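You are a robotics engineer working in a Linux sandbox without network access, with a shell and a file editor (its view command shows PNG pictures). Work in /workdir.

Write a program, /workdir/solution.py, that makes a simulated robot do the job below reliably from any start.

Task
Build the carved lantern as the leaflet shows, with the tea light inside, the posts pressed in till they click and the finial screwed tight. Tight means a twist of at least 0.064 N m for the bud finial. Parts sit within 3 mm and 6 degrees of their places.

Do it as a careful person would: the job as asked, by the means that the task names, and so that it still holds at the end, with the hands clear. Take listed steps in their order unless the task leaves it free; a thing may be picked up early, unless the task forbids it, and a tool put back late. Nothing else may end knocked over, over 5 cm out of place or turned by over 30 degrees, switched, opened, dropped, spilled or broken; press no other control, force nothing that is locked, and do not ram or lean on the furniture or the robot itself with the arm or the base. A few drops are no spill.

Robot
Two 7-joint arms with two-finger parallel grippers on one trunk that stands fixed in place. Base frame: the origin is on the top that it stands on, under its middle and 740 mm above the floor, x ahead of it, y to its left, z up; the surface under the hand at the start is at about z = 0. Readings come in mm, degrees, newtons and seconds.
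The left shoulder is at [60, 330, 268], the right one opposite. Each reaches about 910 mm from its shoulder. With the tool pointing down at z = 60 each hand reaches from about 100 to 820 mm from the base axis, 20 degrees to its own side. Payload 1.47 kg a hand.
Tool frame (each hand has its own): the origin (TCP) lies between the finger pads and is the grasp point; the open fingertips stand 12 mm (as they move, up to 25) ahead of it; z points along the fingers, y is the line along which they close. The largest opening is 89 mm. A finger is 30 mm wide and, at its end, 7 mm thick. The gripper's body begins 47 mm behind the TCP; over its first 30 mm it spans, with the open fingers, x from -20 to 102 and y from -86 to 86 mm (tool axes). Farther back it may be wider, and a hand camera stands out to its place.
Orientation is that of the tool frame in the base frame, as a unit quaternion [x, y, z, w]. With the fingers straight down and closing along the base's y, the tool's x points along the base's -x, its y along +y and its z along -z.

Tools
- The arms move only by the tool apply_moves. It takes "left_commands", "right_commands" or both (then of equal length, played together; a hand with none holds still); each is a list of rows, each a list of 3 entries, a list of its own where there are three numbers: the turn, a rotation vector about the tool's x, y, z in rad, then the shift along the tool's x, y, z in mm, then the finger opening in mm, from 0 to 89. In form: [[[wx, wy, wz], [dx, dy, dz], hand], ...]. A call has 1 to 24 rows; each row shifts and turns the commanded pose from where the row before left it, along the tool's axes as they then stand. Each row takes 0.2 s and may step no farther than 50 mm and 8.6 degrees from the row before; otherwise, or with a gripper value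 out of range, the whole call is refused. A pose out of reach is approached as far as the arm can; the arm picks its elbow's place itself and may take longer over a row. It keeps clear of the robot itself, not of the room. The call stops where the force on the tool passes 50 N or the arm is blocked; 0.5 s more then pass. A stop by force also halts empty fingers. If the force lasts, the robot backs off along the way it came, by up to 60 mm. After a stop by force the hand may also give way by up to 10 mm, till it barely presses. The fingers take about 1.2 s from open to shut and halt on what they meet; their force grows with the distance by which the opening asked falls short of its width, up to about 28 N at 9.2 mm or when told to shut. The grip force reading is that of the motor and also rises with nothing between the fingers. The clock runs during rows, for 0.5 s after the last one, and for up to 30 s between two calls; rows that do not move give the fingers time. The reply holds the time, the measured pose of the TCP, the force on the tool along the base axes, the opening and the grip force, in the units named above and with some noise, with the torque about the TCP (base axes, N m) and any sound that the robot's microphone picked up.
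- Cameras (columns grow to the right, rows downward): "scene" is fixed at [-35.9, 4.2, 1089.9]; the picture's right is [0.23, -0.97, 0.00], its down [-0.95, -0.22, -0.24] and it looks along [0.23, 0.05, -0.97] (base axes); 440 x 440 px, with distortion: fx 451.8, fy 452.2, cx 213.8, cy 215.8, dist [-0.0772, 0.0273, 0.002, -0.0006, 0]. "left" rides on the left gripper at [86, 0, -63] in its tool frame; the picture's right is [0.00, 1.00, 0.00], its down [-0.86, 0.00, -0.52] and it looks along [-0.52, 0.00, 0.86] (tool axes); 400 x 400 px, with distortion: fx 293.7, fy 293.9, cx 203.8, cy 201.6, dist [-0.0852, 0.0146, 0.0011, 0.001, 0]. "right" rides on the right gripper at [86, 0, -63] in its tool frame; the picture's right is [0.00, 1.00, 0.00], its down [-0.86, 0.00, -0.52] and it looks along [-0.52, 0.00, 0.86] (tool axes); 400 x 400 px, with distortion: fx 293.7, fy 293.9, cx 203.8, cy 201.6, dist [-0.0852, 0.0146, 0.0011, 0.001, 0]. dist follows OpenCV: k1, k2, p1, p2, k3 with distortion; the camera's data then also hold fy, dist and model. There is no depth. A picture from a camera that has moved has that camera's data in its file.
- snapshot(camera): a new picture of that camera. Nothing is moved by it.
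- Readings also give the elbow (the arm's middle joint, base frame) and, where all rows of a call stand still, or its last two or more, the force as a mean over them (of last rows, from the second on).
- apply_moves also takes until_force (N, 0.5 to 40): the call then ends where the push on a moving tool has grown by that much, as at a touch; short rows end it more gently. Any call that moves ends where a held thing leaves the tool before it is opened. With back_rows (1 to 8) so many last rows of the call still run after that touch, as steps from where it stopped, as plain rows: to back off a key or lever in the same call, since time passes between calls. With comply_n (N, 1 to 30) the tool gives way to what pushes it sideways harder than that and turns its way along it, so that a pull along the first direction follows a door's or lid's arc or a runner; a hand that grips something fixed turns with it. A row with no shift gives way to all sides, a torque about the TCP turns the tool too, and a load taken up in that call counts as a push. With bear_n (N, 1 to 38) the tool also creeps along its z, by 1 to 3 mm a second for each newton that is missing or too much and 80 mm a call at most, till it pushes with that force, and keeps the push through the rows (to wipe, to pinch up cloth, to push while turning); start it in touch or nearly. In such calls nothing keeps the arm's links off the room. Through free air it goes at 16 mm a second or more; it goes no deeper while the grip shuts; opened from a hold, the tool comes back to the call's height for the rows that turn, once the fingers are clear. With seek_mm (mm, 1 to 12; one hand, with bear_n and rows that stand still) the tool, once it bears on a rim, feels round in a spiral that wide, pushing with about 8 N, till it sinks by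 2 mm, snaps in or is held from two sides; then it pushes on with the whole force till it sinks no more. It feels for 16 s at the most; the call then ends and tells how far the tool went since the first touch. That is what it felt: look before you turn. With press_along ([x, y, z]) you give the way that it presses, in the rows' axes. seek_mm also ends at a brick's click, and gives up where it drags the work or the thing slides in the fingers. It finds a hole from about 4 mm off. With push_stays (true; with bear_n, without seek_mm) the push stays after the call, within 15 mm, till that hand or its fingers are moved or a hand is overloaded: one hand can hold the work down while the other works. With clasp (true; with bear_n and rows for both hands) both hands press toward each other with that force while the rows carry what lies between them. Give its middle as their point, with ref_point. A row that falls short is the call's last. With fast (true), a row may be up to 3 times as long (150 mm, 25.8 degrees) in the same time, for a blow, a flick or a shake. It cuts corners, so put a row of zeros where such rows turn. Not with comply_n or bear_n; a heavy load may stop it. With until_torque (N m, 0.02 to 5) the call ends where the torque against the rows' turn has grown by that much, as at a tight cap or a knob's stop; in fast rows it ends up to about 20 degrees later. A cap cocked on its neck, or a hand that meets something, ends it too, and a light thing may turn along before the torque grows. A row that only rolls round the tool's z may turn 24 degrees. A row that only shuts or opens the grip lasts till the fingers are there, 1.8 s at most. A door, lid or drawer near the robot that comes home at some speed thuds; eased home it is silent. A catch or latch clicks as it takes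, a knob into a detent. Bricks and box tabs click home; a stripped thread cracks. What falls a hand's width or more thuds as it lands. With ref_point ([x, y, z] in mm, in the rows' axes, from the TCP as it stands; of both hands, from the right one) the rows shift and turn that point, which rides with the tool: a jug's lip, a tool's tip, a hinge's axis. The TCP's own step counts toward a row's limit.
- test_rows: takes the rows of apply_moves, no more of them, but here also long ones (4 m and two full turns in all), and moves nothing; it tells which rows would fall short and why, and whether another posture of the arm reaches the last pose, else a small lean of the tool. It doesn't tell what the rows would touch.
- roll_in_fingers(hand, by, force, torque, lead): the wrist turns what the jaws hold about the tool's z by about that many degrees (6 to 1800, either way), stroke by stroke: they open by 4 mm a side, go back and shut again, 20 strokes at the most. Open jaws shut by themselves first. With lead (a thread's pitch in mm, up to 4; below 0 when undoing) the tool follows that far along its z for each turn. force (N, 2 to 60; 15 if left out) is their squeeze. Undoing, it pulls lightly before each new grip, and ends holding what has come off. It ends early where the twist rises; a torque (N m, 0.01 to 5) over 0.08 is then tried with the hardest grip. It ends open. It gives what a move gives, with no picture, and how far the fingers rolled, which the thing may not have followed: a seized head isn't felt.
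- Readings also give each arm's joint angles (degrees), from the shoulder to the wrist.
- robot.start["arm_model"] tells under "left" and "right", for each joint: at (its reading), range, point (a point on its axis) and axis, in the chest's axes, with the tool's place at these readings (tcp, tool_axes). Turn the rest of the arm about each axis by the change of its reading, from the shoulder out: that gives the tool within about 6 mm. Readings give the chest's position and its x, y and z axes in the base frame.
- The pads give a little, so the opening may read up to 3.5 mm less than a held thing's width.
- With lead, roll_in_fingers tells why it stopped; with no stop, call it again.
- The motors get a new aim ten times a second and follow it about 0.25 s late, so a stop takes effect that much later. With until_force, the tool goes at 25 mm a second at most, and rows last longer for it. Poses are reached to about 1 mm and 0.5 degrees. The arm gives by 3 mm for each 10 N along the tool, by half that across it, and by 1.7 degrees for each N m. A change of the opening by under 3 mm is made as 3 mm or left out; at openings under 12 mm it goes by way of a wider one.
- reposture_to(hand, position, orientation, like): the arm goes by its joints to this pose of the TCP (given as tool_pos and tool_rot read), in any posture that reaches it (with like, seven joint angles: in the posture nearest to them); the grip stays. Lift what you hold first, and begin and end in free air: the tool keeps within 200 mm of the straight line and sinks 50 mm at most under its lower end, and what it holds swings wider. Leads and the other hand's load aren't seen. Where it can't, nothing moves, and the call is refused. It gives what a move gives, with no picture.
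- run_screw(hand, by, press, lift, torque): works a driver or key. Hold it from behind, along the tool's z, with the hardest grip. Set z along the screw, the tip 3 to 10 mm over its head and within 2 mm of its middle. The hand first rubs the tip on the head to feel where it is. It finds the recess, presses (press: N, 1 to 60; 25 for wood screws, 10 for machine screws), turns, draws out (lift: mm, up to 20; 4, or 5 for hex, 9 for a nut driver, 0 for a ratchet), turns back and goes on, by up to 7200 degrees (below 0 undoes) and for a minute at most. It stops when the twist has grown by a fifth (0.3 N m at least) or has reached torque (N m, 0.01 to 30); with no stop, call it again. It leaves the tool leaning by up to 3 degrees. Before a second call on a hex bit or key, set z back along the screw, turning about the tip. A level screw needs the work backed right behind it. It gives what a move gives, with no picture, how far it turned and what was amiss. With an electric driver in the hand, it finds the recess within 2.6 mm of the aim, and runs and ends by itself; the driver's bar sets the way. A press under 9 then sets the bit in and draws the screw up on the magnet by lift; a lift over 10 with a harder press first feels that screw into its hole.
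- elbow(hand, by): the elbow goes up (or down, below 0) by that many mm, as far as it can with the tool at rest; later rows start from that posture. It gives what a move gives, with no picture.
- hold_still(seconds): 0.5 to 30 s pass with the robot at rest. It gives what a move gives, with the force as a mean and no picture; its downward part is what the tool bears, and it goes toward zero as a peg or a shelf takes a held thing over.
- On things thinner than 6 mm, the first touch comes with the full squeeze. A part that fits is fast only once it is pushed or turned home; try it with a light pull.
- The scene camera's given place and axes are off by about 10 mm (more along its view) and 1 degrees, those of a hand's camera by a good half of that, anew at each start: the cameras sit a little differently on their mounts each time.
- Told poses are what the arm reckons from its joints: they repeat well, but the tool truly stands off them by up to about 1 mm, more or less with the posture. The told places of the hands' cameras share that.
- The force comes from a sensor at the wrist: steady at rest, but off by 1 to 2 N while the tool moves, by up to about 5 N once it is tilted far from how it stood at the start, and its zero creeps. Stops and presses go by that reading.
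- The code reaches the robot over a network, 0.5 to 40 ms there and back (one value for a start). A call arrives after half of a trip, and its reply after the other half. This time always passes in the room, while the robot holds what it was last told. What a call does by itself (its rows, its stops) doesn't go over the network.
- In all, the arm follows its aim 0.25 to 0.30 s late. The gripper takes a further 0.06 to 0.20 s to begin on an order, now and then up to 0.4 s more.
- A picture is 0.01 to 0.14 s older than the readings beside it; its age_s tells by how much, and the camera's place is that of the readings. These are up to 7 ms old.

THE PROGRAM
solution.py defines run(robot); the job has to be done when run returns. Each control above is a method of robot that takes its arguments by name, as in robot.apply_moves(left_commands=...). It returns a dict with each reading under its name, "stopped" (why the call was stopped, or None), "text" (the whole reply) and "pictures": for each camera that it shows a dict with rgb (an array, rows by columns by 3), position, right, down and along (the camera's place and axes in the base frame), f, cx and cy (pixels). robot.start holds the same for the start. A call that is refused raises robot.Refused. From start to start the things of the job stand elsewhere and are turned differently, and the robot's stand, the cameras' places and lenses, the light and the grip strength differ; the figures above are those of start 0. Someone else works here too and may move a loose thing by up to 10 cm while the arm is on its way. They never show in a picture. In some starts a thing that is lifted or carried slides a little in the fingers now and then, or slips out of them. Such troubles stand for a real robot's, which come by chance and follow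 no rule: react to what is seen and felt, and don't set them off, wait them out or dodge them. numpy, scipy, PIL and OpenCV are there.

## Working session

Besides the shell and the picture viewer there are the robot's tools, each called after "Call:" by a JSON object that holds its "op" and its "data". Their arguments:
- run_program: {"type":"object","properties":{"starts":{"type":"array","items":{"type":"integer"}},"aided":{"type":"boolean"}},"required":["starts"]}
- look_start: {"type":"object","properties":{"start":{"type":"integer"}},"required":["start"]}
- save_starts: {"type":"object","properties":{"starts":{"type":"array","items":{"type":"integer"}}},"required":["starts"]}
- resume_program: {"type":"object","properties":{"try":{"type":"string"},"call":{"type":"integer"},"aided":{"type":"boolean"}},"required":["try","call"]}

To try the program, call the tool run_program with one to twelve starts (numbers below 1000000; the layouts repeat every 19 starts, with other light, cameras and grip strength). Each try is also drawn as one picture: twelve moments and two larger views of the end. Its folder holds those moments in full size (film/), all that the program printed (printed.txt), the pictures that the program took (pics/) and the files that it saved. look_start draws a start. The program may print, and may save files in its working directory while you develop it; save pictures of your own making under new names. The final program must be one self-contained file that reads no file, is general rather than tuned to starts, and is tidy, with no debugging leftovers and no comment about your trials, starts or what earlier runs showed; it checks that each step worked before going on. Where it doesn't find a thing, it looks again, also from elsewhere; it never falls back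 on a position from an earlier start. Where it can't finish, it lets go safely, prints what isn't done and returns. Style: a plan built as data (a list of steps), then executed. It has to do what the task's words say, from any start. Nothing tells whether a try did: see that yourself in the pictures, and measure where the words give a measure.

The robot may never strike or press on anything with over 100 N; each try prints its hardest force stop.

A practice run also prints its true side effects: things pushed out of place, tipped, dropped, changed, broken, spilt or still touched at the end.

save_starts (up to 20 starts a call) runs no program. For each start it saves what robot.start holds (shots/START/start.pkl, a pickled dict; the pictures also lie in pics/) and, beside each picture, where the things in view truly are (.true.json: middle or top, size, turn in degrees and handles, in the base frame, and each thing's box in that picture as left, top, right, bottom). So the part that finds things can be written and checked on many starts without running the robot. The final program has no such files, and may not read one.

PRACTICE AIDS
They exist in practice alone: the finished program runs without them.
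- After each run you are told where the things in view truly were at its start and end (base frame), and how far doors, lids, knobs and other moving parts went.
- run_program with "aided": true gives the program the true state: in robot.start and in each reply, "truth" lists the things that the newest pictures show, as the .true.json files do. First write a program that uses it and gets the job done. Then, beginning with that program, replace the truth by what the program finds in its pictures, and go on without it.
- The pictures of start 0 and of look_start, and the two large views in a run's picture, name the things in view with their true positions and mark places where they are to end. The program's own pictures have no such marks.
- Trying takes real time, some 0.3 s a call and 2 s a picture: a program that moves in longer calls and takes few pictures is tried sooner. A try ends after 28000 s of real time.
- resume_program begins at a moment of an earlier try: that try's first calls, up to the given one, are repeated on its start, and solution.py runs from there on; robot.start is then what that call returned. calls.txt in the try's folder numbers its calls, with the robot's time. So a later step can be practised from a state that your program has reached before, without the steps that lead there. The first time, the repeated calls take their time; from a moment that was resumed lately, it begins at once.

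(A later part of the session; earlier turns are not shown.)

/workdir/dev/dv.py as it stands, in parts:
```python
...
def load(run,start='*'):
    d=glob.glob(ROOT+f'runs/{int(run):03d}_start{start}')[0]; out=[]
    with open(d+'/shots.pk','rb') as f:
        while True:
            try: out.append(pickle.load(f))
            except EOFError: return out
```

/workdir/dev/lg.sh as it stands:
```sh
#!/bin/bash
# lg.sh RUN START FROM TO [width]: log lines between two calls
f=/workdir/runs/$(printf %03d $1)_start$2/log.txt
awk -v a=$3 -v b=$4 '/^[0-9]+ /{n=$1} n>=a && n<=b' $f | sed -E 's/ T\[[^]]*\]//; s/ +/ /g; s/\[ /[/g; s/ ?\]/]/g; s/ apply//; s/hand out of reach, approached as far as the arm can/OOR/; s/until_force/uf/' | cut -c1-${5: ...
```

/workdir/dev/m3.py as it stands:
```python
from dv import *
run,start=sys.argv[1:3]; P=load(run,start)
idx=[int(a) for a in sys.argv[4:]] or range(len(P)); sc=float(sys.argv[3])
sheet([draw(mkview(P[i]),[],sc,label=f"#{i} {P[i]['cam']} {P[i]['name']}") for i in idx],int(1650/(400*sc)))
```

```bash
cd /workdir; dev/lg.sh 20 3 150 270 200
```

```text
150 t215.4 r [359.6 -338.6 54.7] y119.7 [-0.33 59.73] F[0.0, 0.3, -0.3] w41.7 g0.1 J7 163.7 el555 
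151 t216.2 r [359.9 -338.8 54.7] y119.7 [-0.33 59.73] F[0.0, 0.2, -0.3] w41.7 g0.1 J7 163.7 el555 
== state 151 next 4
===== 4 put the first post in the base
152 t220.1 r [249.5 -560.3 329.6] y129.7 [-0.35 0.21] F[-0.6, 0.1, -0.2] w41.7 g0.1 J7 65.5 el331 
153 test every row is in reach
choose post left 1.78 [282. -14. 14.] [282. -56. 36.]
154 t222.7 l [332.3 259.7 176.4] y179.9 [0.11 0.11] F[0.2, -0.3, -0.1] w42.3 g0.0 J7 3.9 el532 
155 snap left # 39
sight post rack follow [0.25 -0.15 -0.02 0. 0. 0.01] 0.96 216 | [0.31 -0.15 -0. 0. 0. 0.01] 0.96 215 
156 t223.6 l [333. 260.4 168.3] y179.9 [0.11 0.] F[0.4, -0.7, -0.1] w42.3 g0.1 J7 3.9 el534 
157 t226.4 l [333.3 260.3 111.7] y179.9 [0.11 0.] F[0.6, -0.4, 0.0] w42.3 g0.1 J7 4.2 el549 {'uf': 5} 
158 snap left # 40
sight post rack follow [0.26 -0.17 -0. 0. 0. 0.01] 0.9 112 | [0.34 -0.18 0.03 0. 0. 0.02] 0.89 110 
159 t227.9 l [333.2 260.3 111.5] y179.9 [0.11 0.] F[0.6, -0.4, 0.1] w21.9 g27.9 J7 4.2 el549 
160 t229.4 l [333.3 260.1 136.7] y179.9 [0.11 0.] F[0.6, -0.7, -0.5] w21.9 g27.8 J7 4.1 el542 
161 t232.2 l [217.2 96.8 156.4] y160.5 [-0.09 -0.13] F[0.5, -0.8, -0.1] w21.9 g27.9 J7 11.6 el511 
162 snap left # 41
load follow [-0.03 0.28 -0.05 -0.08 0.01 0.08] 0.92 119 | [-0.23 0.27 0.09 -0.08 0.1 0.07] 0.92 119 
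sight base follow [0.13 0.11 -0.02 0. 0. -0.04] 0.69 203 | [0.17 0.09 -0.02 0. 0. -0.08] 0.72 211 
163 t233.4 l [217.8 97.7 137.2] y160.5 [-0.21 -0.15] F[0.5, -0.6, -0.5] w21.9 g27.4 J7 11.5 el517 
164 t234.1 l [217.9 97.6 137.5] y160.5 [-0.21 -0.15] F[0.6, -0.7, -0.4] w21.9 g27.6 J7 11.5 el517 
165 snap left # 42
load follow [0.03 0.03 -0.01 -0.02 0.01 0.03] 0.91 117 | [0.12 0.04 -0.06 -0.02 0.03 0.03] 0.9 125 
sight base follow [0.06 -0.11 0.02 0. 0. 0.04] 0.67 186 | [0.19 -0.2 0.02 0. 0. 0.09] 0.68 188 
166 t235.1 l [218.9 97.6 134.6] y160.5 [0.3 0.28] F[0.4, -0.7, -0.6] w21.9 g28.0 J7 11.1 el517 
offer (0, 0)
167 t237.1 l [218.6 97.5 129.7] y160.5 [0.32 0.17] F[0.1, -0.3, -0.4] w21.9 g27.5 J7 11.1 el519 {'uf': 3} ['TOUCH']
 at [0.6 0.01 14.4 -0.31 -0.19 -0.04]
168 t238.4 l [218.8 97.5 121.5] y160.5 [0.3 0.28] F[0.4, -0.7, -0.4] w21.9 g27.8 J7 11.1 el522 {'bear_n': 5, 'press_along': [0.00039553288700907305, -0.0002268338779216969, 0.999999896050057]} 
 at [0.99 0.11 6.2 -0.29 -0.31 -0.04]
 at [0.99 0.11 6.2 -0.29 -0.31 -0.04]
 at [0.99 0.11 6.2 -0.29 -0.31 -0.04]
169 t239.8 l [218.9 97.4 117.] y160.5 [0.3 0.28] F[0.7, -0.3, 0.3] w21.9 g27.8 J7 11.2 el524 {'uf': 6} ['TOUCH']
 at [1.12 0.05 1.7 -0.29 -0.31 -0.04]
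170 t241.0 l [218.9 97.4 116.9] y160.5 [0.3 0.28] F[0.7, -0.6, -0.2] w38.1 g0.0 J7 11.2 el524 
171 t242.6 l [218.7 97.4 181.6] y160.5 [-0.13 0.09] F[0.6, -0.7, -0.2] w38.1 g0.1 J7 12.0 el506 
172 snap left # 43
rise post follow [-0.26 0.08 0.83 0. 0. -0.04] 0.85 165 | [0.07 0.05 1.47 0. 0. -0.03] 0.87 167 
RISE post 0.8311507809890433
173 t243.4 l [218.6 97.2 181.4] y160.5 [-0.11 -0.02] F[0.6, -0.8, -0.2] w38.1 g0.1 J7 12.1 el506 
== state 173 next 5
===== 5 press the first post till it clicks
174 t244.8 l [218.6 97.2 181.4] y160.5 [-0.11 -0.02] F[0.6, -0.8, -0.2] w0.0 g21.7 J7 12.1 el506 
175 t245.6 l [218.6 97.2 179.3] y160.5 [-0.11 -0.02] F[0.6, -0.8, 0.2] w0.0 g21.7 J7 12.1 el507 
176 t247.4 l [218.5 96.2 171.2] y160.5 [-0.11 -0.02] F[0.0, -0.5, 0.4] w0.0 g21.8 J7 12.2 el509 {'uf': 3} ['TOUCH']
touch 1.6583170091910073
177 t250.9 l [219. 95.4 169.6] y160.5 [0.04 0.47] F[0.5, -1.4, 1.0] w0.0 g21.6 J7 12.3 el509 {'uf': 26} ['heard: snap', 'TOUCH']
pressed 0.058317009191013014 [0.5 -1.4 1.] heard: snap
178 t252.3 l [218.4 96.8 193.9] y160.5 [-0. -0.] F[0.6, -0.7, 0.0] w0.0 g21.2 J7 12.3 el505 
179 t253.0 l [218.4 96.6 194.2] y160.5 [-0. -0.] F[0.5, -0.7, 0.1] w0.0 g21.5 J7 12.4 el505 
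== state 179 next 6
===== 6 get the finial ready
180 t253.8 l [218.4 96.6 194.2] y160.5 [-0. -0.] F[0.5, -0.8, 0.0] w0.0 g21.6 J7 12.4 el505 
== state 180 next 7
===== 7 put the second post in the base
181 test every row is in reach
choose post left 1.33 [232. -18. 17.] [239. -38. 18.]
182 t255.9 l [280.8 260.9 176.9] y179.5 [-0.11 -0.12] F[0.6, -0.6, -0.1] w41.7 g0.0 J7 3.6 el490 
183 snap left # 44
sight post rack follow [0.32 -0.22 -0.03 0. 0. 0.2] 0.93 235 | [0.4 -0.16 -0.01 0. 0. 0.26] 0.93 235 
184 t256.8 l [280.8 259.6 168.3] y-179.9 [0.34 -0.23] F[0.3, -0.5, 0.4] w41.7 g0.0 J7 3.8 el493 
185 t259.6 l [281.2 260. 111.6] y-179.9 [0. 0.34] F[0.4, -0.8, 0.1] w41.7 g0.1 J7 4.1 el513 {'uf': 5} 
186 snap left # 45
sight post rack follow [0.29 0.15 -0.17 0. 0. 0.05] 0.95 218 | [0.42 0.19 -0.13 0. 0. 0.09] 0.94 217 
187 t261.1 l [281.2 260. 111.5] y-179.9 [0. 0.34] F[0.4, -0.9, 0.2] w21.9 g28.4 J7 4.1 el513 
188 t262.4 l [281.3 259.8 136.4] y-179.9 [0. 0.34] F[0.4, -0.7, -0.3] w21.9 g27.3 J7 4.3 el502 
189 t265.0 l [248.9 182.8 156.5] y160.1 [-0.15 0.21] F[0.6, -0.5, 0.1] w21.9 g27.7 J7 -0.9 el493 
190 snap left # 46
load follow [-0.06 0.22 -0.05 0.06 0.11 0.01] 0.9 118 | [-0.72 0.16 0.4 0.05 0.46 0.03] 0.91 119 
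sight base follow [0.11 0.04 0.01 0. 0. 0.03] 0.82 384 | [0.33 -0.3 0.01 0. 0. -0.34] 0.78 363 
191 t266.3 l [249.3 183.6 137.3] y160.8 [-0.17 0.32] F[0.3, -0.8, 0.2] w21.9 g27.8 J7 -0.5 el499 
192 t267.0 l [249.3 183.4 137.6] y160.8 [-0.17 0.32] F[0.5, -0.7, 0.3] w21.9 g28.4 J7 -0.5 el499 
193 snap left # 47
load follow [-0.01 0.06 0.02 0.06 0.04 0.] 0.92 119 | [-0.12 0.05 0.09 0.05 0.1 0.] 0.91 118 
sight base follow [0.06 -0.27 0.02 0. 0. 0.07] 0.78 322 | [0.33 -0.71 0.01 0. 0. -0.42] 0.75 309 
194 t268.0 l [249.2 183.4 135.6] y160.8 [0.41 0.3] F[0.4, -0.7, 0.0] w21.9 g27.7 J7 -1.0 el500 
offer (0, 0)
195 t270.0 l [249.1 183. 130.6] y160.8 [0.3 0.28] F[0.6, -0.1, 0.1] w21.9 g27.8 J7 -0.8 el502 {'uf': 3} ['TOUCH']
 at [0.46 -0.7 15.06 -0.18 -0.09 0.16]
196 t271.4 l [249.3 182.8 130.4] y160.8 [0.17 0.38] F[0.5, 0.8, 4.6] w21.9 g27.9 J7 -0.7 el502 {'bear_n': 5, 'press_along': [-0.003350938407089463, -0.002100822473882006, 0.9999921788477758]} 
 at [0.89 -0.58 14.86 -0.05 -0.19 0.16]
197 t275.0 l [249. 183.7 117.] y160.8 [0.96 0.51] F[0.4, -0.5, 1.0] w21.9 g28.1 J7 -1.5 el508 {'bear_n': 5, 'press_along': [-0.003350938407089463, -0.002100822473882006, 0.9999921788477758], 'seek_mm'
 at [0.56 -1.29 1.48 -0.84 -0.32 0.16]
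 at [0.56 -1.29 1.48 -0.84 -0.32 0.16]
198 t276.1 l [249.2 183.6 116.9] y160.8 [0.96 0.51] F[0.4, -0.5, 0.7] w21.9 g27.8 J7 -1.4 el508 {'uf': 6} ['TOUCH']
 at [0.78 -1.31 1.38 -0.84 -0.32 0.16]
199 t277.3 l [249.2 183.6 116.9] y160.8 [0.96 0.51] F[0.4, -0.8, 0.3] w38.1 g0.0 J7 -1.4 el508 
200 t278.8 l [249.1 183.9 182.3] y160.8 [0.96 0.51] F[0.4, -0.9, 0.0] w38.1 g0.0 J7 -0.7 el486 
201 snap left # 48
rise post follow [-0.39 -0.81 0.9 0. 0. -0.06] 0.87 172 | [-0.07 -0.83 1.53 0. 0. -0.06] 0.89 176 
RISE post 0.8963160640609811
202 t279.7 l [249.1 183.9 182.] y160.8 [0.96 0.51] F[0.4, -0.9, 0.0] w38.1 g0.1 J7 -0.7 el486 
== state 202 next 8
===== 8 press the second post till it clicks
203 t281.1 l [249. 184. 182.] y160.8 [0.96 0.51] F[0.3, -0.9, 0.0] w0.0 g21.2 J7 -0.7 el486 
204 t281.8 l [248.7 183.8 179.9] y160.8 [0.98 0.4] F[0.6, -0.7, 0.4] w0.0 g21.7 J7 -0.7 el486 
205 t283.8 l [248.9 183. 170.8] y160.8 [0.96 0.51] F[0.3, -0.7, 1.0] w0.0 g21.9 J7 -0.6 el489 {'uf': 3} ['TOUCH']
touch 1.234962560902547
206 t287.5 l [250.2 182. 169.7] y160.7 [1.01 0.87] F[0.7, -0.6, 2.2] w0.0 g21.3 J7 -0.6 el489 {'uf': 26} ['heard: snap', 'TOUCH']
pressed 0.13496256090252423 [0.7 -0.6 2.2] heard: snap
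207 t289.0 l [249.3 183.1 194.] y160.7 [0.96 0.51] F[0.7, -0.5, -0.1] w0.0 g21.3 J7 -0.5 el485 
208 t289.8 l [249.1 183.1 193.8] y160.7 [0.96 0.51] F[0.7, -0.6, -0.2] w0.0 g21.2 J7 -0.5 el485 
== state 208 next 9
===== 9 get the finial ready
209 t290.6 l [249.1 183.1 193.9] y160.7 [0.96 0.51] F[0.6, -0.6, -0.1] w0.0 g22.0 J7 -0.5 el485 
== state 209 next 10
===== 10 put the third post in the base
210 test every row is in reach
choose post left 1.18 [332. -12. 12.] [328. -33. 13.]
211 t292.4 l [385.3 260. 176.6] y179.8 [0.23 -0.23] F[0.9, -0.8, 0.3] w41.7 g0.1 J7 3.9 el555 
212 snap left # 49
sight post rack follow [0.27 -0.11 -0.05 0. 0. -0.16] 0.91 223 | [0.41 -0.11 -0.02 0. 0. -0.19] 0.9 220 
213 t293.3 l [384.3 260.2 168.1] y179.8 [0.23 -0.23] F[0.3, -0.3, 0.2] w41.7 g0.1 J7 3.9 el556 
214 t296.1 l [385.2 259.9 111.7] y179.8 [-0.23 -0.] F[0.5, -0.9, 0.5] w41.7 g0.0 J7 5.7 el563 {'uf': 5} 
215 snap left # 50
sight post rack follow [-0.07 0.07 -0.04 0. 0. -0.03] 0.9 130 | [-0.07 0.07 -0.05 0. 0. -0.03] 0.9 130 
216 t297.6 l [384.8 259.7 111.6] y179.8 [-0.23 -0.] F[0.3, -0.6, 0.5] w21.9 g27.9 J7 5.7 el563 
217 t299.1 l [384.8 259.7 136.8] y179.8 [-0.23 -0.] F[0.3, -0.9, -0.1] w21.9 g28.1 J7 5.1 el560 
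218 t301.7 l [337. 150.5 163.6] y160.4 [-0.59 0.71] F[0.5, -0.1, 12.7] w21.9 g27.3 J7 1.6 el551 
Trying again to put the third post in the base: the left hand did not get to where it was sent (out of reach).
! c218 s10 put the third post in : the left hand did not get to where it was sent (out of reach)
219 test every row is in reach
choose post left 0.91 [330. -33. 13.] [328. -33. 13.]
220 t303.7 l [338.2 152.1 160.2] y160.9 [0.17 0.38] F[1.6, -0.1, 19.8] w21.9 g28.2 J7 1.1 el552 
Trying again to put the third post in the base: the left hand did not get to where it was sent (out of reach).
! c220 s10 put the third post in : the left hand did not get to where it was sent (out of reach)
221 test every row is in reach
choose post left 0.91 [330. -33. 13.] [328. -33. 13.]
222 t305.7 l [335.6 152.7 157.1] y160.8 [-0.45 -0.08] F[2.2, 0.0, 20.0] w21.9 g27.7 J7 1.4 el552 
223 snap left # 51
load follow [0.13 0.09 0.17 -0.02 0.03 0.01] 0.39 51 | [0.47 -0.01 -2.41 0.06 -5.41 0.01] 0.5 64 
sight base follow [-0.13 -0.77 0.02 0. 0. 0.12] 0.78 274 | [-0.18 -0.86 -0. 0. 0. 0.14] 0.8 282 
224 t307.0 l [335.4 152.5 136.8] y160.8 [-0.47 0.04] F[3.3, 0.9, 17.3] w21.9 g27.7 J7 2.0 el555 
225 t307.8 l [335.4 152.5 136.8] y160.8 [-0.56 -0.1] F[3.1, 0.6, 17.4] w21.9 g27.5 J7 2.1 el555 
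226 snap left # 52
load follow [0.01 -0.02 -0.1 0. 0.07 0.] 0.31 41 | [-0.28 -0.01 8.3 0.03 -6.93 -0.] 0.55 85 SHIFT
sight base follow [-0.03 0.02 0.02 0. 0. 0.01] 0.78 234 | [-0.03 0.02 0.02 0. 0. 0.02] 0.77 233 
227 t308.8 l [330.8 154.2 136.5] y160.9 [-0.39 5.75] F[-0.3, 1.2, 7.6] w21.9 g27.2 J7 0.8 el547 
Trying again to put the third post in the base: the left hand did not get to where it was sent (out of reach).
! c227 s10 put the third post in : the left hand did not get to where it was sent (out of reach)
228 test every row is in reach
choose post left 0.91 [323. -33. 14.] [328. -33. 14.]
229 t311.0 l [333.4 153.3 161.6] y160.7 [-0.04 7.09] F[0.6, -0.8, -0.2] w21.9 g28.2 J7 -0.1 el540 
230 snap left # 53
load follow [-0.21 0. -0.21 0.02 -0.01 0.01] 0.36 56 | [2.82 0.07 -1.46 0.07 -5.83 0.03] 0.62 98 SHIFT
sight base follow [0.08 0.04 0.04 0. 0. 0.12] 0.76 262 | [0.08 0.06 0.04 0. 0. 0.17] 0.76 261 
231 t312.2 l [332.4 153.2 142.6] y160.9 [0.28 12.86] F[0.3, -1.1, -0.2] w21.9 g27.9 J7 -0.6 el536 
232 t313.0 l [332.2 153.3 142.1] y160.9 [0.28 12.86] F[0.8, -1.1, -0.1] w21.9 g27.7 J7 -0.7 el536 
233 snap left # 54
load follow [0.02 0.05 -0. 0.08 0.02 0.02] 0.68 106 | [1.22 0.09 -1.24 0.11 -1.51 0.04] 0.71 113 
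sight base follow [0.03 -0.34 0.01 0. 0. -0.03] 0.67 126 | [0.05 -0.39 0.01 0. 0. -0.04] 0.68 128 
234 t314.0 l [332.3 153.2 140.9] y160.8 [-0.2 12.89] F[0.6, -0.8, 0.1] w21.9 g27.5 J7 -0.1 el536 
offer (0, 0)
235 t316.1 l [332.9 153.1 136.3] y160.9 [-0.19 12.89] F[0.6, -1.3, 0.7] w21.9 g28.0 J7 -0.1 el538 {'uf': 3} ['TOUCH']
 at [0.87 0.51 14.28 0.12 -0.18 -0.02]
236 t317.5 l [332.6 153. 136.3] y160.9 [-0.29 12.76] F[-0.5, 0.0, 5.4] w21.9 g27.7 J7 0.1 el538 {'bear_n': 5, 'press_along': [-0.22001700401933302, 0.001218756631090103, 0.9754952755265535]} 
 at [0.36 0.5 14.27 0.21 -0.05 -0.]
237 t334.3 l [331.5 155.1 136.1] y160.1 [0.6 13.17] F[0.0, -3.2, 4.7] w21.9 g27.8 J7 -1.3 el538 {'bear_n': 5, 'press_along': [-0.22001700401933302, 0.001218756631090103, 0.9754952755265535], 'seek_mm'
 at [-0.58 0.34 14.11 -0.67 -0.46 -0.94]
238 t335.0 l [331.7 156. 137.5] y161.1 [0.1 12.71] F[0.9, -1.0, 0.0] w21.9 g27.8 J7 0.3 el538 
239 t335.8 l [331.6 153.9 142.2] y161.6 [-0.43 12.73] F[0.5, -0.7, -0.3] w21.9 g28.2 J7 1.7 el536 
240 t336.6 l [331.7 153.7 142.3] y161.6 [-0.43 12.73] F[0.6, -0.8, -0.1] w21.9 g27.7 J7 1.7 el536 
241 snap left # 55
load follow [0.1 -0.05 0.11 -0.01 0.04 -0.02] 0.46 71 | [2.85 0.04 -1.73 0.04 -4.73 0.02] 0.79 131 SHIFT
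sight base follow [0.09 0.02 0.01 0. 0. 0.] 0.76 146 | [0.11 0.03 0.01 0. 0. -0.] 0.75 143 
242 t337.7 l [330.4 153.7 139.2] y161.0 [-0.44 17.3] F[0.8, -0.8, -0.1] w21.9 g28.0 J7 1.4 el530 
offer (0, 0)
243 t339.0 l [330.5 153.5 137.] y161.0 [-0.33 17.32] F[-0.2, -1.5, 0.2] w21.9 g27.6 J7 1.4 el531 {'uf': 3} ['TOUCH']
 at [0. 0.37 17.45 0.3 0.12 0.14]
244 t340.4 l [330.9 153.3 129.8] y161.0 [-0.44 17.3] F[0.0, -1.2, 0.0] w21.9 g27.6 J7 1.6 el535 {'bear_n': 5, 'press_along': [-0.2997908279683123, 0.0004593542717559085, 0.9540048471888006]} 
 at [0.41 0.53 10.25 0.41 0.14 0.15]
245 t358.1 l [330.1 152.4 123.7] y160.0 [-0.65 17.53] F[2.3, 1.0, 3.4] w21.9 g28.1 J7 1.7 el538 {'bear_n': 5, 'press_along': [-0.2997908279683123, 0.0004593542717559085, 0.9540048471888006], 'seek_mm'
 at [0.4 -0.31 4.17 0.61 -0.09 -0.88]
 at [0.4 -0.31 4.17 0.61 -0.09 -0.88]
246 t359.2 l [329.9 152.4 123.7] y160.7 [-0.67 17.63] F[0.8, -1.0, 2.1] w21.9 g27.8 J7 2.6 el538 {'uf': 6} ['TOUCH']
 at [0.38 -0.26 4.18 0.63 -0.18 -0.17]
247 t360.3 l [329.6 151.2 123.4] y161.3 [-0.14 17.11] F[0.4, -1.0, 0.3] w38.1 g0.1 J7 2.7 el539 
248 t362.1 l [330.1 151.6 188.8] y161.2 [-0.16 17.24] F[0.5, -0.8, 0.0] w38.1 g0.1 J7 2.4 el513 
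249 snap left # 56
rise post follow [-0.82 -0.25 0.84 0. 0. -0.01] 0.81 164 | [-0.24 -0.31 2.79 0. 0. -0.] 0.88 176 
RISE post 0.8376111948319735
250 t362.9 l [330. 151.6 188.5] y161.3 [-0.14 17.11] F[0.4, -0.8, 0.2] w38.1 g0.1 J7 2.4 el513 
== state 250 next 11
===== 11 press the third post till it clicks
251 t364.3 l [330. 151.6 188.4] y161.3 [-0.14 17.11] F[0.4, -0.9, 0.1] w0.0 g21.2 J7 2.4 el513 
252 t365.1 l [335.2 152.2 178.9] y161.3 [-0.12 17.] F[0.4, -0.7, 0.1] w0.0 g21.5 J7 2.0 el520 
253 t366.8 l [335.8 151.5 173.1] y161.3 [-0.14 17.11] F[0.4, -0.9, 0.8] w0.0 g22.0 J7 2.1 el523 {'uf': 3} ['TOUCH']
touch 3.442812615679376
254 t370.6 l [336.1 150.7 171.7] y161.1 [-0.33 17.44] F[0.3, -0.7, 1.3] w0.0 g21.6 J7 2.5 el523 {'uf': 26} ['heard: snap', 'TOUCH']
pressed 2.0428126156793702 [0.3 -0.7 1.3] heard: snap
255 t372.0 l [335.1 151.7 196.4] y161.1 [-0.35 17.55] F[0.8, -0.6, 0.2] w0.0 g21.5 J7 2.3 el514 
256 t372.8 l [335.1 151.6 196.3] y161.1 [-0.35 17.55] F[0.7, -0.8, 0.2] w0.0 g21.4 J7 2.3 el514 
== state 256 next 12
===== 12 get the finial ready
257 t373.6 l [335.1 151.6 196.3] y161.1 [-0.35 17.55] F[0.7, -0.7, 0.2] w0.0 g21.2 J7 2.3 el514 
== state 257 next 13
===== 13 put the fourth post in the base
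258 test every row is in reach
choose post left 3.39 [383. -11. 10.] [361. -47. 28.]
259 t375.2 l [436. 260.8 176.1] y-179.8 [-0. -0.11] F[0.2, -0.5, 0.1] w41.7 g0.0 J7 6.3 el565 
260 snap left # 57
sight post rack follow [0.06 0.23 -0.01 0. 0. -0.17] 0.89 279 | [0.09 0.3 -0. 0. 0. -0.22] 0.88 278 
261 t376.0 l [437. 259.6 168.9] y179.5 [0. -0.11] F[0.0, -0.8, 0.3] w41.7 g0.0 J7 6.2 el565 
262 t378.9 l [436.6 259.7 112.1] y179.5 [-0. -0.] F[0.2, -0.5, 0.5] w41.7 g0.1 J7 7.9 el565 {'uf': 5} 
263 snap left # 58
sight post rack follow [0.25 -0.09 -0.09 0. 0. -0.] 0.9 240 | [0.37 -0.11 -0.04 0. 0. 0.01] 0.88 235 
264 t380.3 l [436.5 259.7 112.2] y-179.9 [0. -0.] F[0.3, -0.6, 0.4] w21.9 g27.4 J7 8.4 el565 
265 t381.9 l [437. 259.8 136.8] y-179.9 [0. -0.] F[0.3, -0.7, -0.4] w21.9 g28.1 J7 7.5 el565 
266 t385.1 l [304.1 64.9 156.7] y161.1 [0.11 0.02] F[0.2, -0.7, -0.3] w21.9 g27.8 J7 16.1 el558 
267 snap left # 59
load follow [-0.23 0.22 -0.23 -0.13 -0.01 0.04] 0.46 61 | [-1. 0.23 8.48 -0.08 1.87 0.04] 0.47 70 
sight base follow [-0.03 -0.66 -0.04 0. 0. -0.02] 0.85 374 | [0.07 -0.92 -0.01 0. 0. -0.06] 0.88 389 
268 t386.3 l [309.4 62. 148.2] y161.4 [-0.02 0.81] F[1.6, 0.7, 17.2] w21.9 g28.1 J7 17.0 el559 
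Trying again to put the fourth post in the base: the left hand did not get to where it was sent (out of reach).
! c268 s13 put the fourth post in: the left hand did not get to where it was sent (out of reach)
269 test every row is in reach
choose post left 3.16 [366. -47. 28.] [362. -47. 28.]
270 t388.4 l [301.6 66.4 148.6] y161.4 [-0.32 -0.87] F[0.2, 0.0, 3.2] w21.9 g28.0 J7 16.4 el558 
Trying again to put the fourth post in the base: the left hand did not get to where it was sent (out of reach).
! c270 s13 put the fourth post in: the left hand did not get to where it was sent (out of reach)
```

```bash
cd /workdir/dev; python3 m3.py 20 3 1.3 41 50 51 52 58 59; cat ../runs/020_start3/printed.txt | tail -20
```

```text
! c218 s10 put the third post in : the left hand did not get to where it was sent (out of reach)
! c220 s10 put the third post in : the left hand did not get to where it was sent (out of reach)
! c227 s10 put the third post in : the left hand did not get to where it was sent (out of reach)
! c268 s13 put the fourth post in: the left hand did not get to where it was sent (out of reach)
! c270 s13 put the fourth post in: the left hand did not get to where it was sent (out of reach)
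! c274 s13 put the fourth post in: the left hand did not get to where it was sent (out of reach)
STOPPED c276 s13 put the fourth post in: the left hand did not get to where it was sent (out of reach)
```

View /workdir/out/a.png

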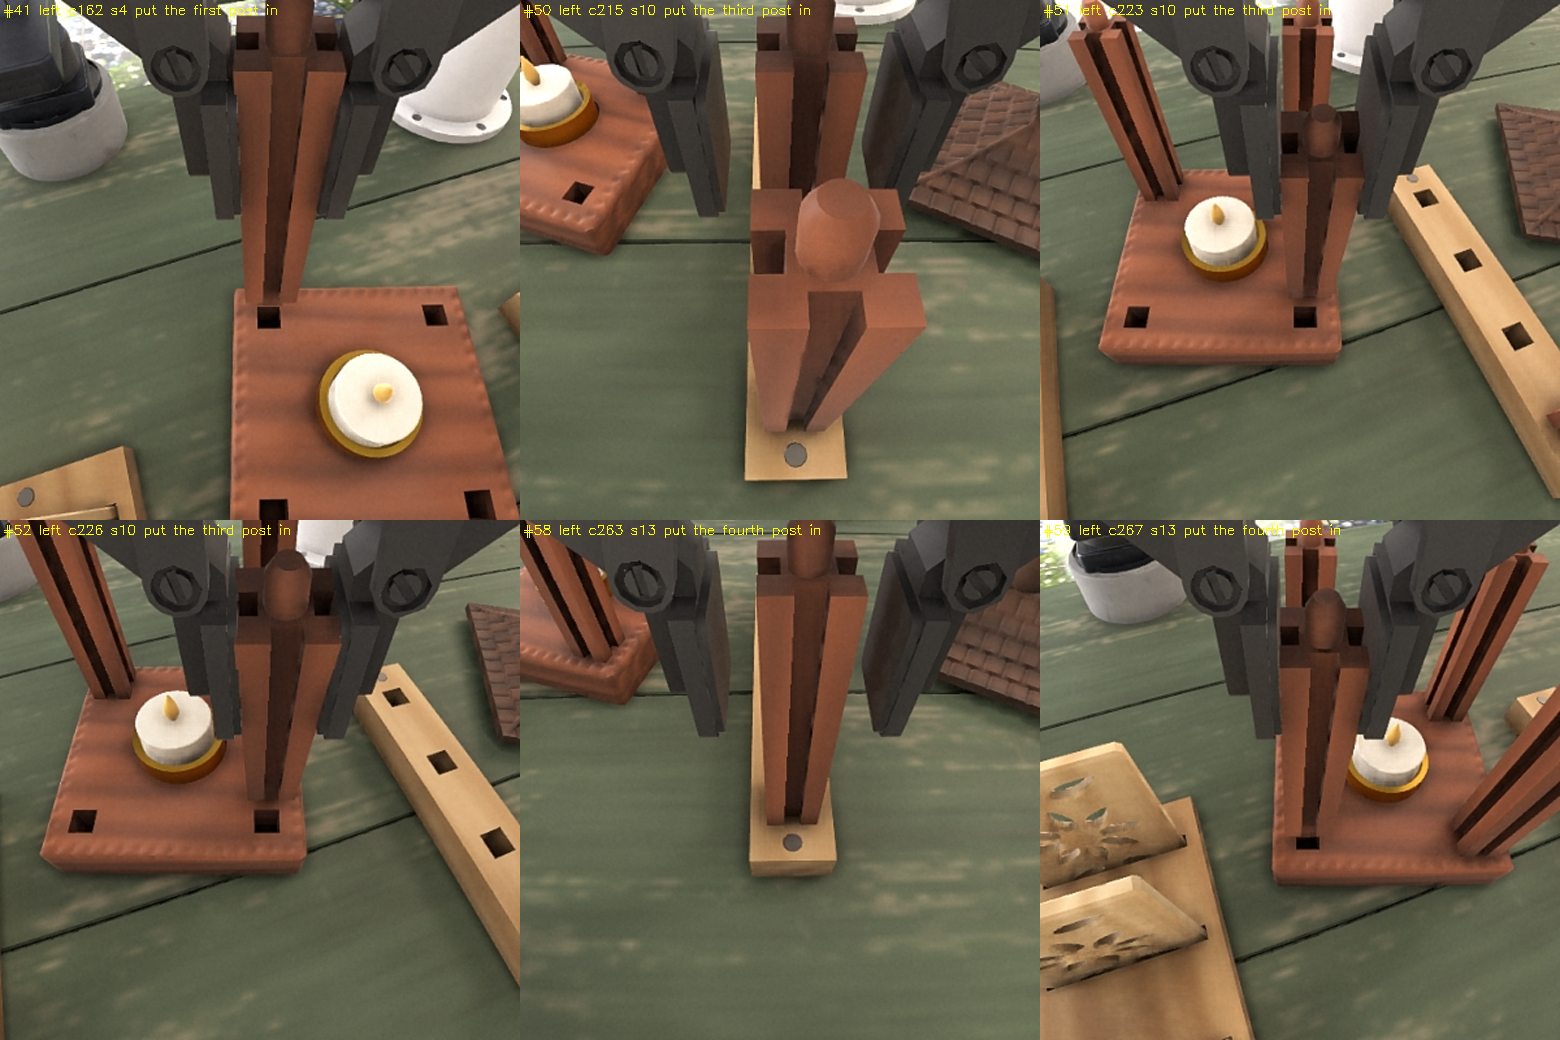

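```bash
cd /workdir/runs; for d in 019_* 020_*; do echo $d $(stat -c %y $d/solution.py $d/state_7*.pk $d/log.txt $d/film.png 2>/dev/null| cut -c12-19); grep -n -E "^load.*SHIFT|^sight.*SHIFT|^rise.*SHIFT" $d/log.txt | cut -c1-220; done; grep -h "^load" 020_start[124]/log.txt | sed -E 's/.*follow \[[^]]*\] ([0-9.]+) ([0-9]+).*/\1(\2)/' | tr '\n' ' '
```

```text
019_start2 17:19:30 17:22:21 17:23:25 00:00:00
117:sight cup   follow [ 0.05 -0.06  0.02  0.    0.    0.  ] 0.65 93 | [ 0.02 -0.13  0.02  0.    0.    0.  ] 0.7 100 SHIFT
145:rise cup   follow [0.43 0.05 0.19 0.   0.   0.  ] 0.74 81 | [ 0.61 -0.01  0.48  0.    0.    0.  ] 0.79 86 SHIFT
019_start3 17:19:31 17:22:22 17:22:57 00:00:00
019_start4 17:19:31 17:22:19 17:24:18 00:00:00
130:load   follow [ 0.06  0.08 -0.02  0.    0.    0.  ] 0.56 72 | [ 0.61  0.1  -0.42  0.    0.    0.  ] 0.67 85 SHIFT
154:sight tea light   follow [-0.28 -1.33 -0.07  0.    0.    0.  ] 0.61 59 | [-0.47 -1.92  0.04  0.    0.    0.  ] 0.89 86 SHIFT
163:load   follow [-0.03  0.12 -0.01  0.   -0.    0.  ] 0.51 42 | [ 0.72  0.25 -1.01  0.   -0.    0.  ] 0.65 53 SHIFT
020_start1 17:42:59 17:46:25 17:59:25 00:00:00
291:load   follow [ 0.64 -0.    0.69 -0.04 -0.09  0.  ] 0.73 109 | [-0.65  0.06  1.9  -0.05  0.42  0.01] 0.85 126 SHIFT
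292:sight base   follow [ 0.53  0.25 -0.03  0.    0.    0.03] 0.81 242 | [0.75 0.28 0.   0.   0.   0.06] 0.85 254 SHIFT
384:sight post rack   follow [ 0.22 -0.   -0.04  0.    0.    0.01] 0.69 196 | [ 0.28  0.51 -0.01  0.    0.   -0.32] 0.76 217 SHIFT
389:load   follow [-0.04  0.12 -0.12 -0.09  0.07  0.01] 0.45 67 | [-0.03  0.12  4.98 -0.07  0.46  0.02] 0.76 116 SHIFT
425:sight panel rack   follow [-0.59  0.49 -0.04  0.    0.   -0.14] 0.61 145 | [-0.64  0.75 -0.01  0.    0.   -0.25] 0.67 157 SHIFT
434:load   follow [-0.11  0.13 -0.03 -0.05 -0.02  0.13] 0.71 60 | [-1.36  0.12 -1.84 -0.03  0.15  0.05] 0.92 77 SHIFT
435:sight base   follow [-0.75 -0.31  0.01  0.    0.   -0.02] 0.73 816 | [-1.06 -0.58 -0.    0.    0.    0.12] 0.79 884 SHIFT
020_start2 17:42:58 17:46:22 17:55:11 00:00:00
153:sight tea light   follow [-0.86 -1.31  0.07  0.    0.    0.  ] 0.68 66 | [-1.02 -1.41  0.02  0.    0.    0.  ] 0.74 72 SHIFT
162:load   follow [ 0.07  0.02 -0.06  0.    0.    0.  ] 0.51 42 | [ 0.98  0.05 -1.2   0.    0.    0.  ] 0.61 50 SHIFT
163:sight base   follow [-0.23  0.7   0.04  0.    0.    0.13] 0.41 88 | [3.24 1.35 0.03 0.   0.   0.09] 0.77 165 SHIFT
191:sight finial   follow [ 0.15 -0.48  0.05  0.    0.   -0.09] 0.67 51 | [ 0.14 -0.45  0.04  0.    0.   -1.76] 0.79 61 SHIFT
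241:load   follow [ 0.07  0.07 -0.08 -0.07  0.07  0.01] 0.73 59 | [ 0.69  0.03 -0.41 -0.03  0.11  0.  ] 0.8 65 SHIFT
293:load   follow [ 0.12  0.01 -0.04 -0.03  0.07  0.01] 0.72 58 | [ 0.67 -0.03 -0.38 -0.02 -0.04  0.01] 0.78 62 SHIFT
304:rise post   follow [-0.36  0.34  0.89  0.    0.   -0.09] 0.8 156 | [-0.35 -0.01  1.59  0.    0.   -0.08] 0.86 167 SHIFT
330:sight post rack   follow [ 0.07 -0.28  0.01  0.    0.    0.39] 0.79 59 | [ 0.06 -0.53  0.02  0.    0.    0.76] 0.88 66 SHIFT
377:sight post rack   follow [-0.13 -0.26  0.02  0.    0.   -0.16] 0.61 185 | [-0.15  1.2   0.01  0.    0.   -1.13] 0.72 224 SHIFT
430:load   follow [-0.13 -0.09 -0.02 -0.05 -0.05 -0.16] 0.89 77 | [-0.73 -0.13 -0.8  -0.07  0.43 -0.15] 0.98 84 SHIFT
020_start3 17:42:59 17:46:14 17:55:00 00:00:00
121:load   follow [-0.59  0.17 -0.24 -0.   -0.   -0.  ] 0.59 76 | [-1.08  0.16  0.13 -0.   -0.   -0.  ] 0.67 87 SHIFT
186:sight finial   follow [ 0.82 -0.28  0.    0.    0.   -0.07] 0.64 49 | [ 1.02 -0.1   0.    0.    0.   -3.24] 0.84 64 SHIFT
190:sight finial   follow [ 0.07  0.43 -0.02  0.    0.   -0.01] 0.82 63 | [ 0.07  0.59  0.04  0.    0.   -0.1 ] 0.86 66 SHIFT
208:sight finial   follow [ 0.75  2.22  0.19  0.    0.   -0.06] 0.65 40 | [0.07 3.1  0.03 0.   0.   0.71] 0.81 50 SHIFT
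358:load   follow [ 0.01 -0.02 -0.1   0.    0.07  0.  ] 0.31 41 | [-0.28 -0.01  8.3   0.03 -6.93 -0.  ] 0.55 85 SHIFT
367:load   follow [-0.21  0.   -0.21  0.02 -0.01  0.01] 0.36 56 | [ 2.82  0.07 -1.46  0.07 -5.83  0.03] 0.62 98 SHIFT
386:load   follow [ 0.1  -0.05  0.11 -0.01  0.04 -0.02] 0.46 71 | [ 2.85  0.04 -1.73  0.04 -4.73  0.02] 0.79 131 SHIFT
020_start4 17:42:59 17:46:21 17:49:11 00:00:00
152:sight tea light   follow [-0.16 -1.54 -0.06  0.    0.    0.  ] 0.66 64 | [-0.17 -1.98  0.05  0.    0.    0.  ] 0.88 85 SHIFT
161:load   follow [-0.09  0.02 -0.15  0.    0.    0.  ] 0.56 46 | [ 0.49  0.09 -1.    0.    0.    0.  ] 0.67 54 SHIFT
189:sight finial   follow [ 0.42 -1.31 -0.15  0.    0.   -0.03] 0.59 46 | [-0.13 -2.7   0.04  0.    0.    0.67] 0.88 68 SHIFT
0.7(95) 0.71(97) 0.64(55) 0.74(64) 0.86(56) 0.73(35) 0.83(118) 0.81(115) 0.73(109) 0.89(132) 0.9(129) 0.9(129) 0.45(67) 0.82(124) 0.71(60) 0.83(70) 0.94(78) 1.0(83) 0.95(80) 0.95(80) 0.94(78) 0.92(76) 0.58(82) 0.6(84) 0.51(42) 0.6(49) 0.69(48) 0.7(28) 0.73(59) 0.89(72) 0.76(61) 0.72(58) 0.63(50) 0.65(51) 0.81(65) 0.79(63) 0.89(77) 0.98(85) 0.92(87) 0.94(89) 0.55(72) 0.61(79) 0.56(46) 0.73(59) 0.83(45) 0.83(35) 
```

```bash
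cd /workdir; python3 -c "
import pickle,numpy as np
np.set_printoptions(precision=2,suppress=True,linewidth=200)
d=pickle.load(open('shots/0/start.pkl','rb'))
for s in ('left','right'):
  m=d['arm_model'][s]
  for k,v in m.items(): print(s,k,np.array(v).tolist())
print([k for k in d])
"; dev/lg.sh 20 4 132 150 220; dev/lg.sh 20 2 276 312 200 | grep -v -E "^ at|follow"
```

```text
left at [-53.03, -29.32, 17.3, 122.33, 8.37, 85.97, 141.57]
left range [[-175.0, 175.0], [-116.0, 118.0], [-175.0, 175.0], [-3.0, 181.0], [-175.0, 175.0], [-95.0, 178.0], [-175.0, 175.0]]
left point [[60.0, 330.0, 0.0], [60.0, 330.0, 0.0], [-26.3, 215.4, 255.5], [12.5, 240.9, 280.0], [291.4, 447.8, 332.2], [291.4, 447.8, 332.2], [350.8, 495.0, 235.1]]
left axis [[0.0, 0.0, -1.0], [-0.7989, 0.6015, 0.0], [0.2945, 0.3912, -0.8719], [-0.6069, 0.7814, 0.1456], [-0.7813, -0.6201, 0.0711], [-0.6216, 0.7833, 0.0004], [0.0009, 0.0002, 1.0]]
left slides [False, False, False, False, False, False, False]
left tcp [350.7, 495.0, 85.3]
left tool_axes [[-1.0, 0.0, 0.0009], [0.0, 1.0, -0.0002], [-0.0009, -0.0002, -1.0]]
right at [41.13, 17.44, 4.6, 91.32, -1.46, 71.29, -134.0]
right range [[-175.0, 175.0], [-116.0, 118.0], [-175.0, 175.0], [-3.0, 181.0], [-175.0, 175.0], [-95.0, 178.0], [-175.0, 175.0]]
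right point [[60.0, -330.0, 0.0], [60.0, -330.0, 0.0], [126.2, -272.2, 279.6], [161.0, -236.2, 263.9], [405.1, 13.6, 227.4], [405.1, 13.6, 227.4], [457.9, 68.2, 130.4]]
right axis [[0.0, 0.0, 1.0], [-0.6578, 0.7532, 0.0], [0.2258, 0.1972, 0.954], [-0.7132, 0.7005, 0.024], [0.6582, 0.6811, -0.3207], [-0.7191, 0.6949, -0.0001], [0.0002, 0.0, -1.0]]
right slides [False, False, False, False, False, False, False]
right tcp [458.0, 68.2, -19.4]
right tool_axes [[-1.0, 0.0003, -0.0002], [0.0003, 1.0, 0.0], [0.0002, 0.0, -1.0]]
['stopped', 'text', 'time', 'left_tool_pos', 'left_tool_rot', 'left_ft_force', 'left_ft_torque', 'left_gripper_width', 'left_grasp_force', 'left_joint angles', 'left_elbow', 'right_tool_pos', 'right_tool_rot', 'right_ft_force', 'right_ft_torque', 'right_gripper_width', 'right_grasp_force', 'right_joint angles', 'right_elbow', 'chest position', 'chest axes', 'pictures', 'arm_model']
132 t174.6 l [509.7 385.8 32.] y90.2 [-0.02 -14.95] F[-0.4, 0.2, -0.1] w28.7 g28.1 J7 -69.6 el532 
133 t176.2 l [509.9 385.3 28.8] y90.1 [-0.09 -15.02] F[-0.1, 0.4, 0.7] w28.7 g28.1 J7 -69.3 el531 {'uf': 2} ['TOUCH']
set down [0.63 0.18 0.42 -0.08 -0.13 0.12]
134 t177.3 l [509.9 385.3 28.7] y90.1 [-0.09 -15.02] F[-0.2, -0.2, 0.2] w42.2 g0.1 J7 -69.3 el531 
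135 t179.1 l [510.7 372.5 76.5] y90.1 [-0.09 -15.02] F[-0.2, -0.2, 0.2] w42.2 g0.0 J7 -71.7 el545 
136 test every row is in reach
choose finial left 12.29 [453. 6. -96.] [439. 7. 23.]
137 t181.6 l [510.6 352.6 78.] y90.0 [0.49 -30.] F[-0.3, -0.1, 0.6] w42.2 g0.1 J7 -51.6 el538 
138 snap left # 37
sight finial follow [-1.69 0.14 0.1 0. 0. 0.03] 0.84 54 | [-1.92 0.48 0.02 0. 0. -0.26] 0.78 50 
139 t182.4 l [508. 356.8 71.3] y89.9 [-0.14 -29.82] F[-0.4, 0.1, 0.6] w42.2 g0.0 J7 -50.8 el538 
140 t184.8 l [507.5 380.7 30.9] y89.9 [-0.14 -29.82] F[-0.3, -0.1, 0.2] w42.2 g0.2 J7 -47.9 el525 {'uf': 5} 
141 snap left # 38
sight finial follow [-0.06 0.05 -0.03 0. 0. 0.01] 0.8 41 | [-0.06 0.21 0.01 0. 0. 2.64] 0.85 44 
142 t186.2 l [507.5 380.5 31.1] y89.9 [-0.14 -29.82] F[-0.3, -0.2, 0.2] w28.4 g27.5 J7 -47.9 el525 
143 t187.6 l [508. 380.3 55.6] y90.0 [-0. -29.84] F[-0.2, 0.0, -0.1] w28.4 g27.6 J7 -50.9 el534 
144 t193.1 l [495. 381.8 161.7] y-149.9 [0.15 60.1] F[0.0, -0.1, -0.2] w28.4 g27.9 J7 -16.1 el540 
145 t194.3 l [495.9 381.5 51.1] y-150.0 [-0.25 60.25] F[0.1, 0.0, -0.3] w28.4 g27.9 J7 -7.5 el438 
146 snap left # 39
load follow [0.12 0.01 0.08 -0. 0. -0.] 0.83 35 | [0.16 0.01 0.07 -0. 0. -0.] 0.86 36 
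147 t195.3 l [495.4 382. 40.9] y-149.8 [-0.3 60.26] F[0.2, 0.0, -0.1] w28.4 g28.1 J7 -6.8 el428 ['the left forearm leant on something, up to 21 N', 'stops so far: 1', 'stopped in row 1 (left hand): the arm was blocked (f
Trying again to get the finial ready: the left hand did not get to where it was sent (stopped in row 1 (left hand): the arm was blocked (forearm on something outside); the commanded pose is now the measured one).
! c147 s3 get the finial ready: the left hand did not get to where it was sent (stopped in row 1 (left hand): the arm was blocked (forearm on something outside); the commanded pose is now the measured one)
148 t196.0 l [495.4 381.8 40.7] y-149.8 [-0.3 60.26] F[0.2, -0.1, -0.5] w28.4 g27.9 J7 -6.8 el428 ['stops so far: 1']
== state 148 next 4
===== 4 put the first post in the base
Trying again to put the first post in the base: there is no way to carry the post.
! c148 s4 put the first post in : there is no way to carry the post
Trying again to put the first post in the base: there is no way to carry the post.
! c148 s4 put the first post in : there is no way to carry the post
Trying again to put the first post in the base: there is no way to carry the post.
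! c148 s4 put the first post in : there is no way to carry the post
STOPPED c148 s4 put the first post in : there is no way to carry the post
149 t200.3 l [250.1 560.4 330.1] y-129.4 [-0.05 -0.1] F[0.0, 0.0, 0.2] w28.4 g27.8 J7 -159.9 el554 ['stops so far: 1']
276 t359.4 l [230.5 48.5 233.4] y99.1 [-0.06 -0.81] F[-0.6, -0.7, -0.6] w6.0 g27.2 J7 131.3 el539 {'bear_n': 5, 'press_along': [0.012084825582019442, 0.00033766576593331055, 0.9999269188158108]} 
277 t364.8 l [230.5 48.9 163.6] y99.2 [0.04 -0.57] F[-0.1, -1.4, 0.1] w6.0 g27.2 J7 126.5 el531 {'uf': 5} 
278 t367.8 l [230.3 49.1 133.2] y99.1 [-0.04 -0.48] F[-0.7, -1.1, 0.6] w6.0 g27.1 J7 123.9 el526 {'uf': 5} ['TOUCH']
279 t369.0 l [230.3 49.1 133.1] y99.1 [-0.04 -0.48] F[-0.5, -0.5, -0.2] w22.0 g0.0 J7 123.9 el526 
280 t370.1 l [230. 49.7 178.2] y99.1 [-0.04 -0.48] F[-0.5, -0.3, -0.3] w22.0 g0.1 J7 127.8 el534 
281 snap left # 64
RISE panel 1.2858877900576786
282 t370.9 l [230. 49.7 177.9] y99.1 [-0.04 -0.48] F[-0.3, -0.1, -0.2] w22.0 g0.0 J7 127.8 el534 
== state 282 next 16
===== 16 slide the second panel into its grooves
283 test every row is in reach
choose panel left 1.8 [519. -65. -26.] [308. -48. 57.]
284 t373.2 l [283.3 -138.6 157.] y90.2 [0.16 -0.16] F[-0.5, -0.1, -0.1] w26.0 g0.1 J7 127.0 el405 
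285 snap left # 65
286 t374.1 l [283.3 -138.7 148.6] y90.2 [0.08 -0.08] F[-0.1, -0.4, -0.1] w26.0 g0.1 J7 126.4 el403 
287 t376.1 l [282.8 -138.9 111.4] y89.9 [-0.16 -0.] F[-0.1, -0.7, -0.1] w26.0 g0.1 J7 125.2 el396 {'uf': 5} 
288 snap left # 66
289 t377.6 l [282.8 -138.8 111.4] y89.9 [-0.16 -0.] F[-0.2, -0.5, -0.2] w6.0 g27.1 J7 125.2 el396 
290 t378.9 l [283. -139.1 137.3] y89.9 [-0.16 -0.] F[-0.3, -0.4, -0.7] w6.0 g27.0 J7 125.8 el402 
291 t383.9 l [267.4 103. 267.6] y-170.7 [0.02 0.23] F[-0.3, -0.6, -0.6] w6.0 g27.3 J7 175.3 el442 
292 snap left # 67
293 t385.2 l [267.5 102.6 248.4] y-170.8 [0.02 0.23] F[-0.5, 0.2, -0.7] w6.0 g27.2 J7 174.7 el438 
294 t386.0 l [267.6 102.8 248.6] y-170.8 [0.02 0.23] F[-0.5, -0.3, -0.5] w6.0 g26.8 J7 174.7 el438 
295 snap left # 68
296 t387.1 l [267.5 101.7 246.4] y-171.3 [-0.36 -0.2] F[-0.3, -0.4, -0.5] w6.0 g27.1 J7 174.4 el438 
offer (0, 0)
297 t390.2 l [267.1 102.5 233.9] y-171.2 [-0.14 -0.33] F[-0.3, -0.6, -0.6] w6.0 g26.9 J7 173.9 el435 {'uf': 3} 
298 t395.6 l [266.9 102.4 161.6] y-171.2 [-0.14 -0.33] F[-0.4, -0.4, -0.5] w6.0 g26.5 J7 171.2 el421 {'uf': 5} 
299 t398.4 l [267.4 102.4 134.1] y-171.2 [-0.13 -0.22] F[-0.2, -0.4, 0.4] w6.0 g26.9 J7 170.0 el416 {'uf': 5} ['TOUCH']
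300 t399.7 l [266.5 102.5 134.2] y-171.2 [-0.13 -0.22] F[-0.4, -0.2, 0.1] w22.0 g0.0 J7 170.0 el416 
301 t400.9 l [266.3 102.5 179.5] y-171.2 [-0.13 -0.22] F[-0.5, -0.5, 0.1] w22.0 g0.1 J7 172.1 el425 
302 snap left # 69
RISE panel 1.2876301086694077
303 t401.7 l [266.5 102.5 179.2] y-171.2 [-0.13 -0.22] F[-0.4, -0.3, 0.0] w22.0 g0.1 J7 172.1 el425 
== state 303 next 17
===== 17 slide the third panel into its grooves
304 t403.0 l [267.7 104. 281.8] y-171.2 [0.45 -0.15] F[0.0, -0.5, -0.3] w22.0 g0.0 J7 175.4 el449 ['left OOR: row 3 (row 3: joint 6, 7 at its end (1 is at the shoulder); short by 11.0 mm and 0.0 degre
Trying again to slide the third panel into its grooves: the left hand did not get to where it was sent (out of reach).
! c304 s17 slide the third panel : the left hand did not get to where it was sent (out of reach)
305 t403.9 l [268.1 105.1 283.6] y-171.2 [0.45 -0.15] F[-0.1, -0.7, -0.4] w22.0 g0.1 J7 175.3 el450 ['left OOR: row 1 (row 1: joint 6, 7 at its end (1 is at the shoulder); short by 22.0 mm and 0.0 deg
Trying again to slide the third panel into its grooves: the left hand did not get to where it was sent (out of reach).
! c305 s17 slide the third panel : the left hand did not get to where it was sent (out of reach)
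306 t404.8 l [267.8 106. 287.] y-171.7 [0.45 -0.15] F[0.0, -0.3, 0.1] w22.0 g0.0 J7 174.8 el451 ['left OOR: row 1 (row 1: joint 6, 7 at its end (1 is at the shoulder); short by 20.0 mm and 0.0 degrees
Trying again to slide the third panel into its grooves: the left hand did not get to where it was sent (out of reach).
! c306 s17 slide the third panel : the left hand did not get to where it was sent (out of reach)
307 t405.7 l [268.1 107.2 290.] y-171.7 [0.69 0.06] F[-0.5, -0.4, -0.2] w22.0 g0.1 J7 175.5 el455 ['left OOR: row 1 (row 1: joint 6, 7 at its end (1 is at the shoulder); short by 18.0 mm and 0.0 degre
STOPPED c307 s17 slide the third panel : the left hand did not get to where it was sent (out of reach)
308 t406.5 l [269. 108.3 292.9] y-172.1 [0.7 0.18] F[-0.4, -0.2, -0.1] w22.0 g0.1 J7 175.1 el457 ['left OOR: row 1 (row 1: joint 6, 7 at its end (1 is at the shoulder); short by 37.0 mm and 0.0 degree
```

```bash
cd /workdir/dev; cat > /tmp/j.py <<'E'
from dv import *
import re
for st in (1,2,3,4):
    fs=sorted(glob.glob(f'/workdir/runs/020_start{st}/state_*.pk'),key=lambda f:int(re.findall(r'_(\d+).pk',f)[0]))
    for f in fs:
        r=pickle.load(open(f,'rb'))['readings']
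        print(st,f[-7:-3],*[f"{np.round(r[s+'_tool_pos']).astype(int).tolist()} {np.round(r[s+'_joint angles']).astype(int).tolist()} el{r[s+'_elbow'][2]:.0f} |" for s in ('left','right')])
E
PYTHONPATH=. python3 /tmp/j.py | awk '{k=$0; sub(/^[0-9] [_0-9]+ /,"",k); if(k!=p) print; p=k}' | tr -d ','
```

```text
Traceback (most recent call last):
  File "/tmp/j.py", line 1, in <module>
    from dv import *
  File "/workdir/dev/dv.py", line 3, in <module>
    for f in sorted(glob.glob(ROOT+'src/*.py')): exec(compile(open(f).read(),f,'exec'),globals())
                                                 ~~~~^^^^^^^^^^^^^^^^^^^^^^^^^^^^^^^^^^^^^^^^^^^^
  File "/workdir/src/a_head.py", line 10, in <module>
    import cv2
ModuleNotFoundError: No module named 'cv2'
```

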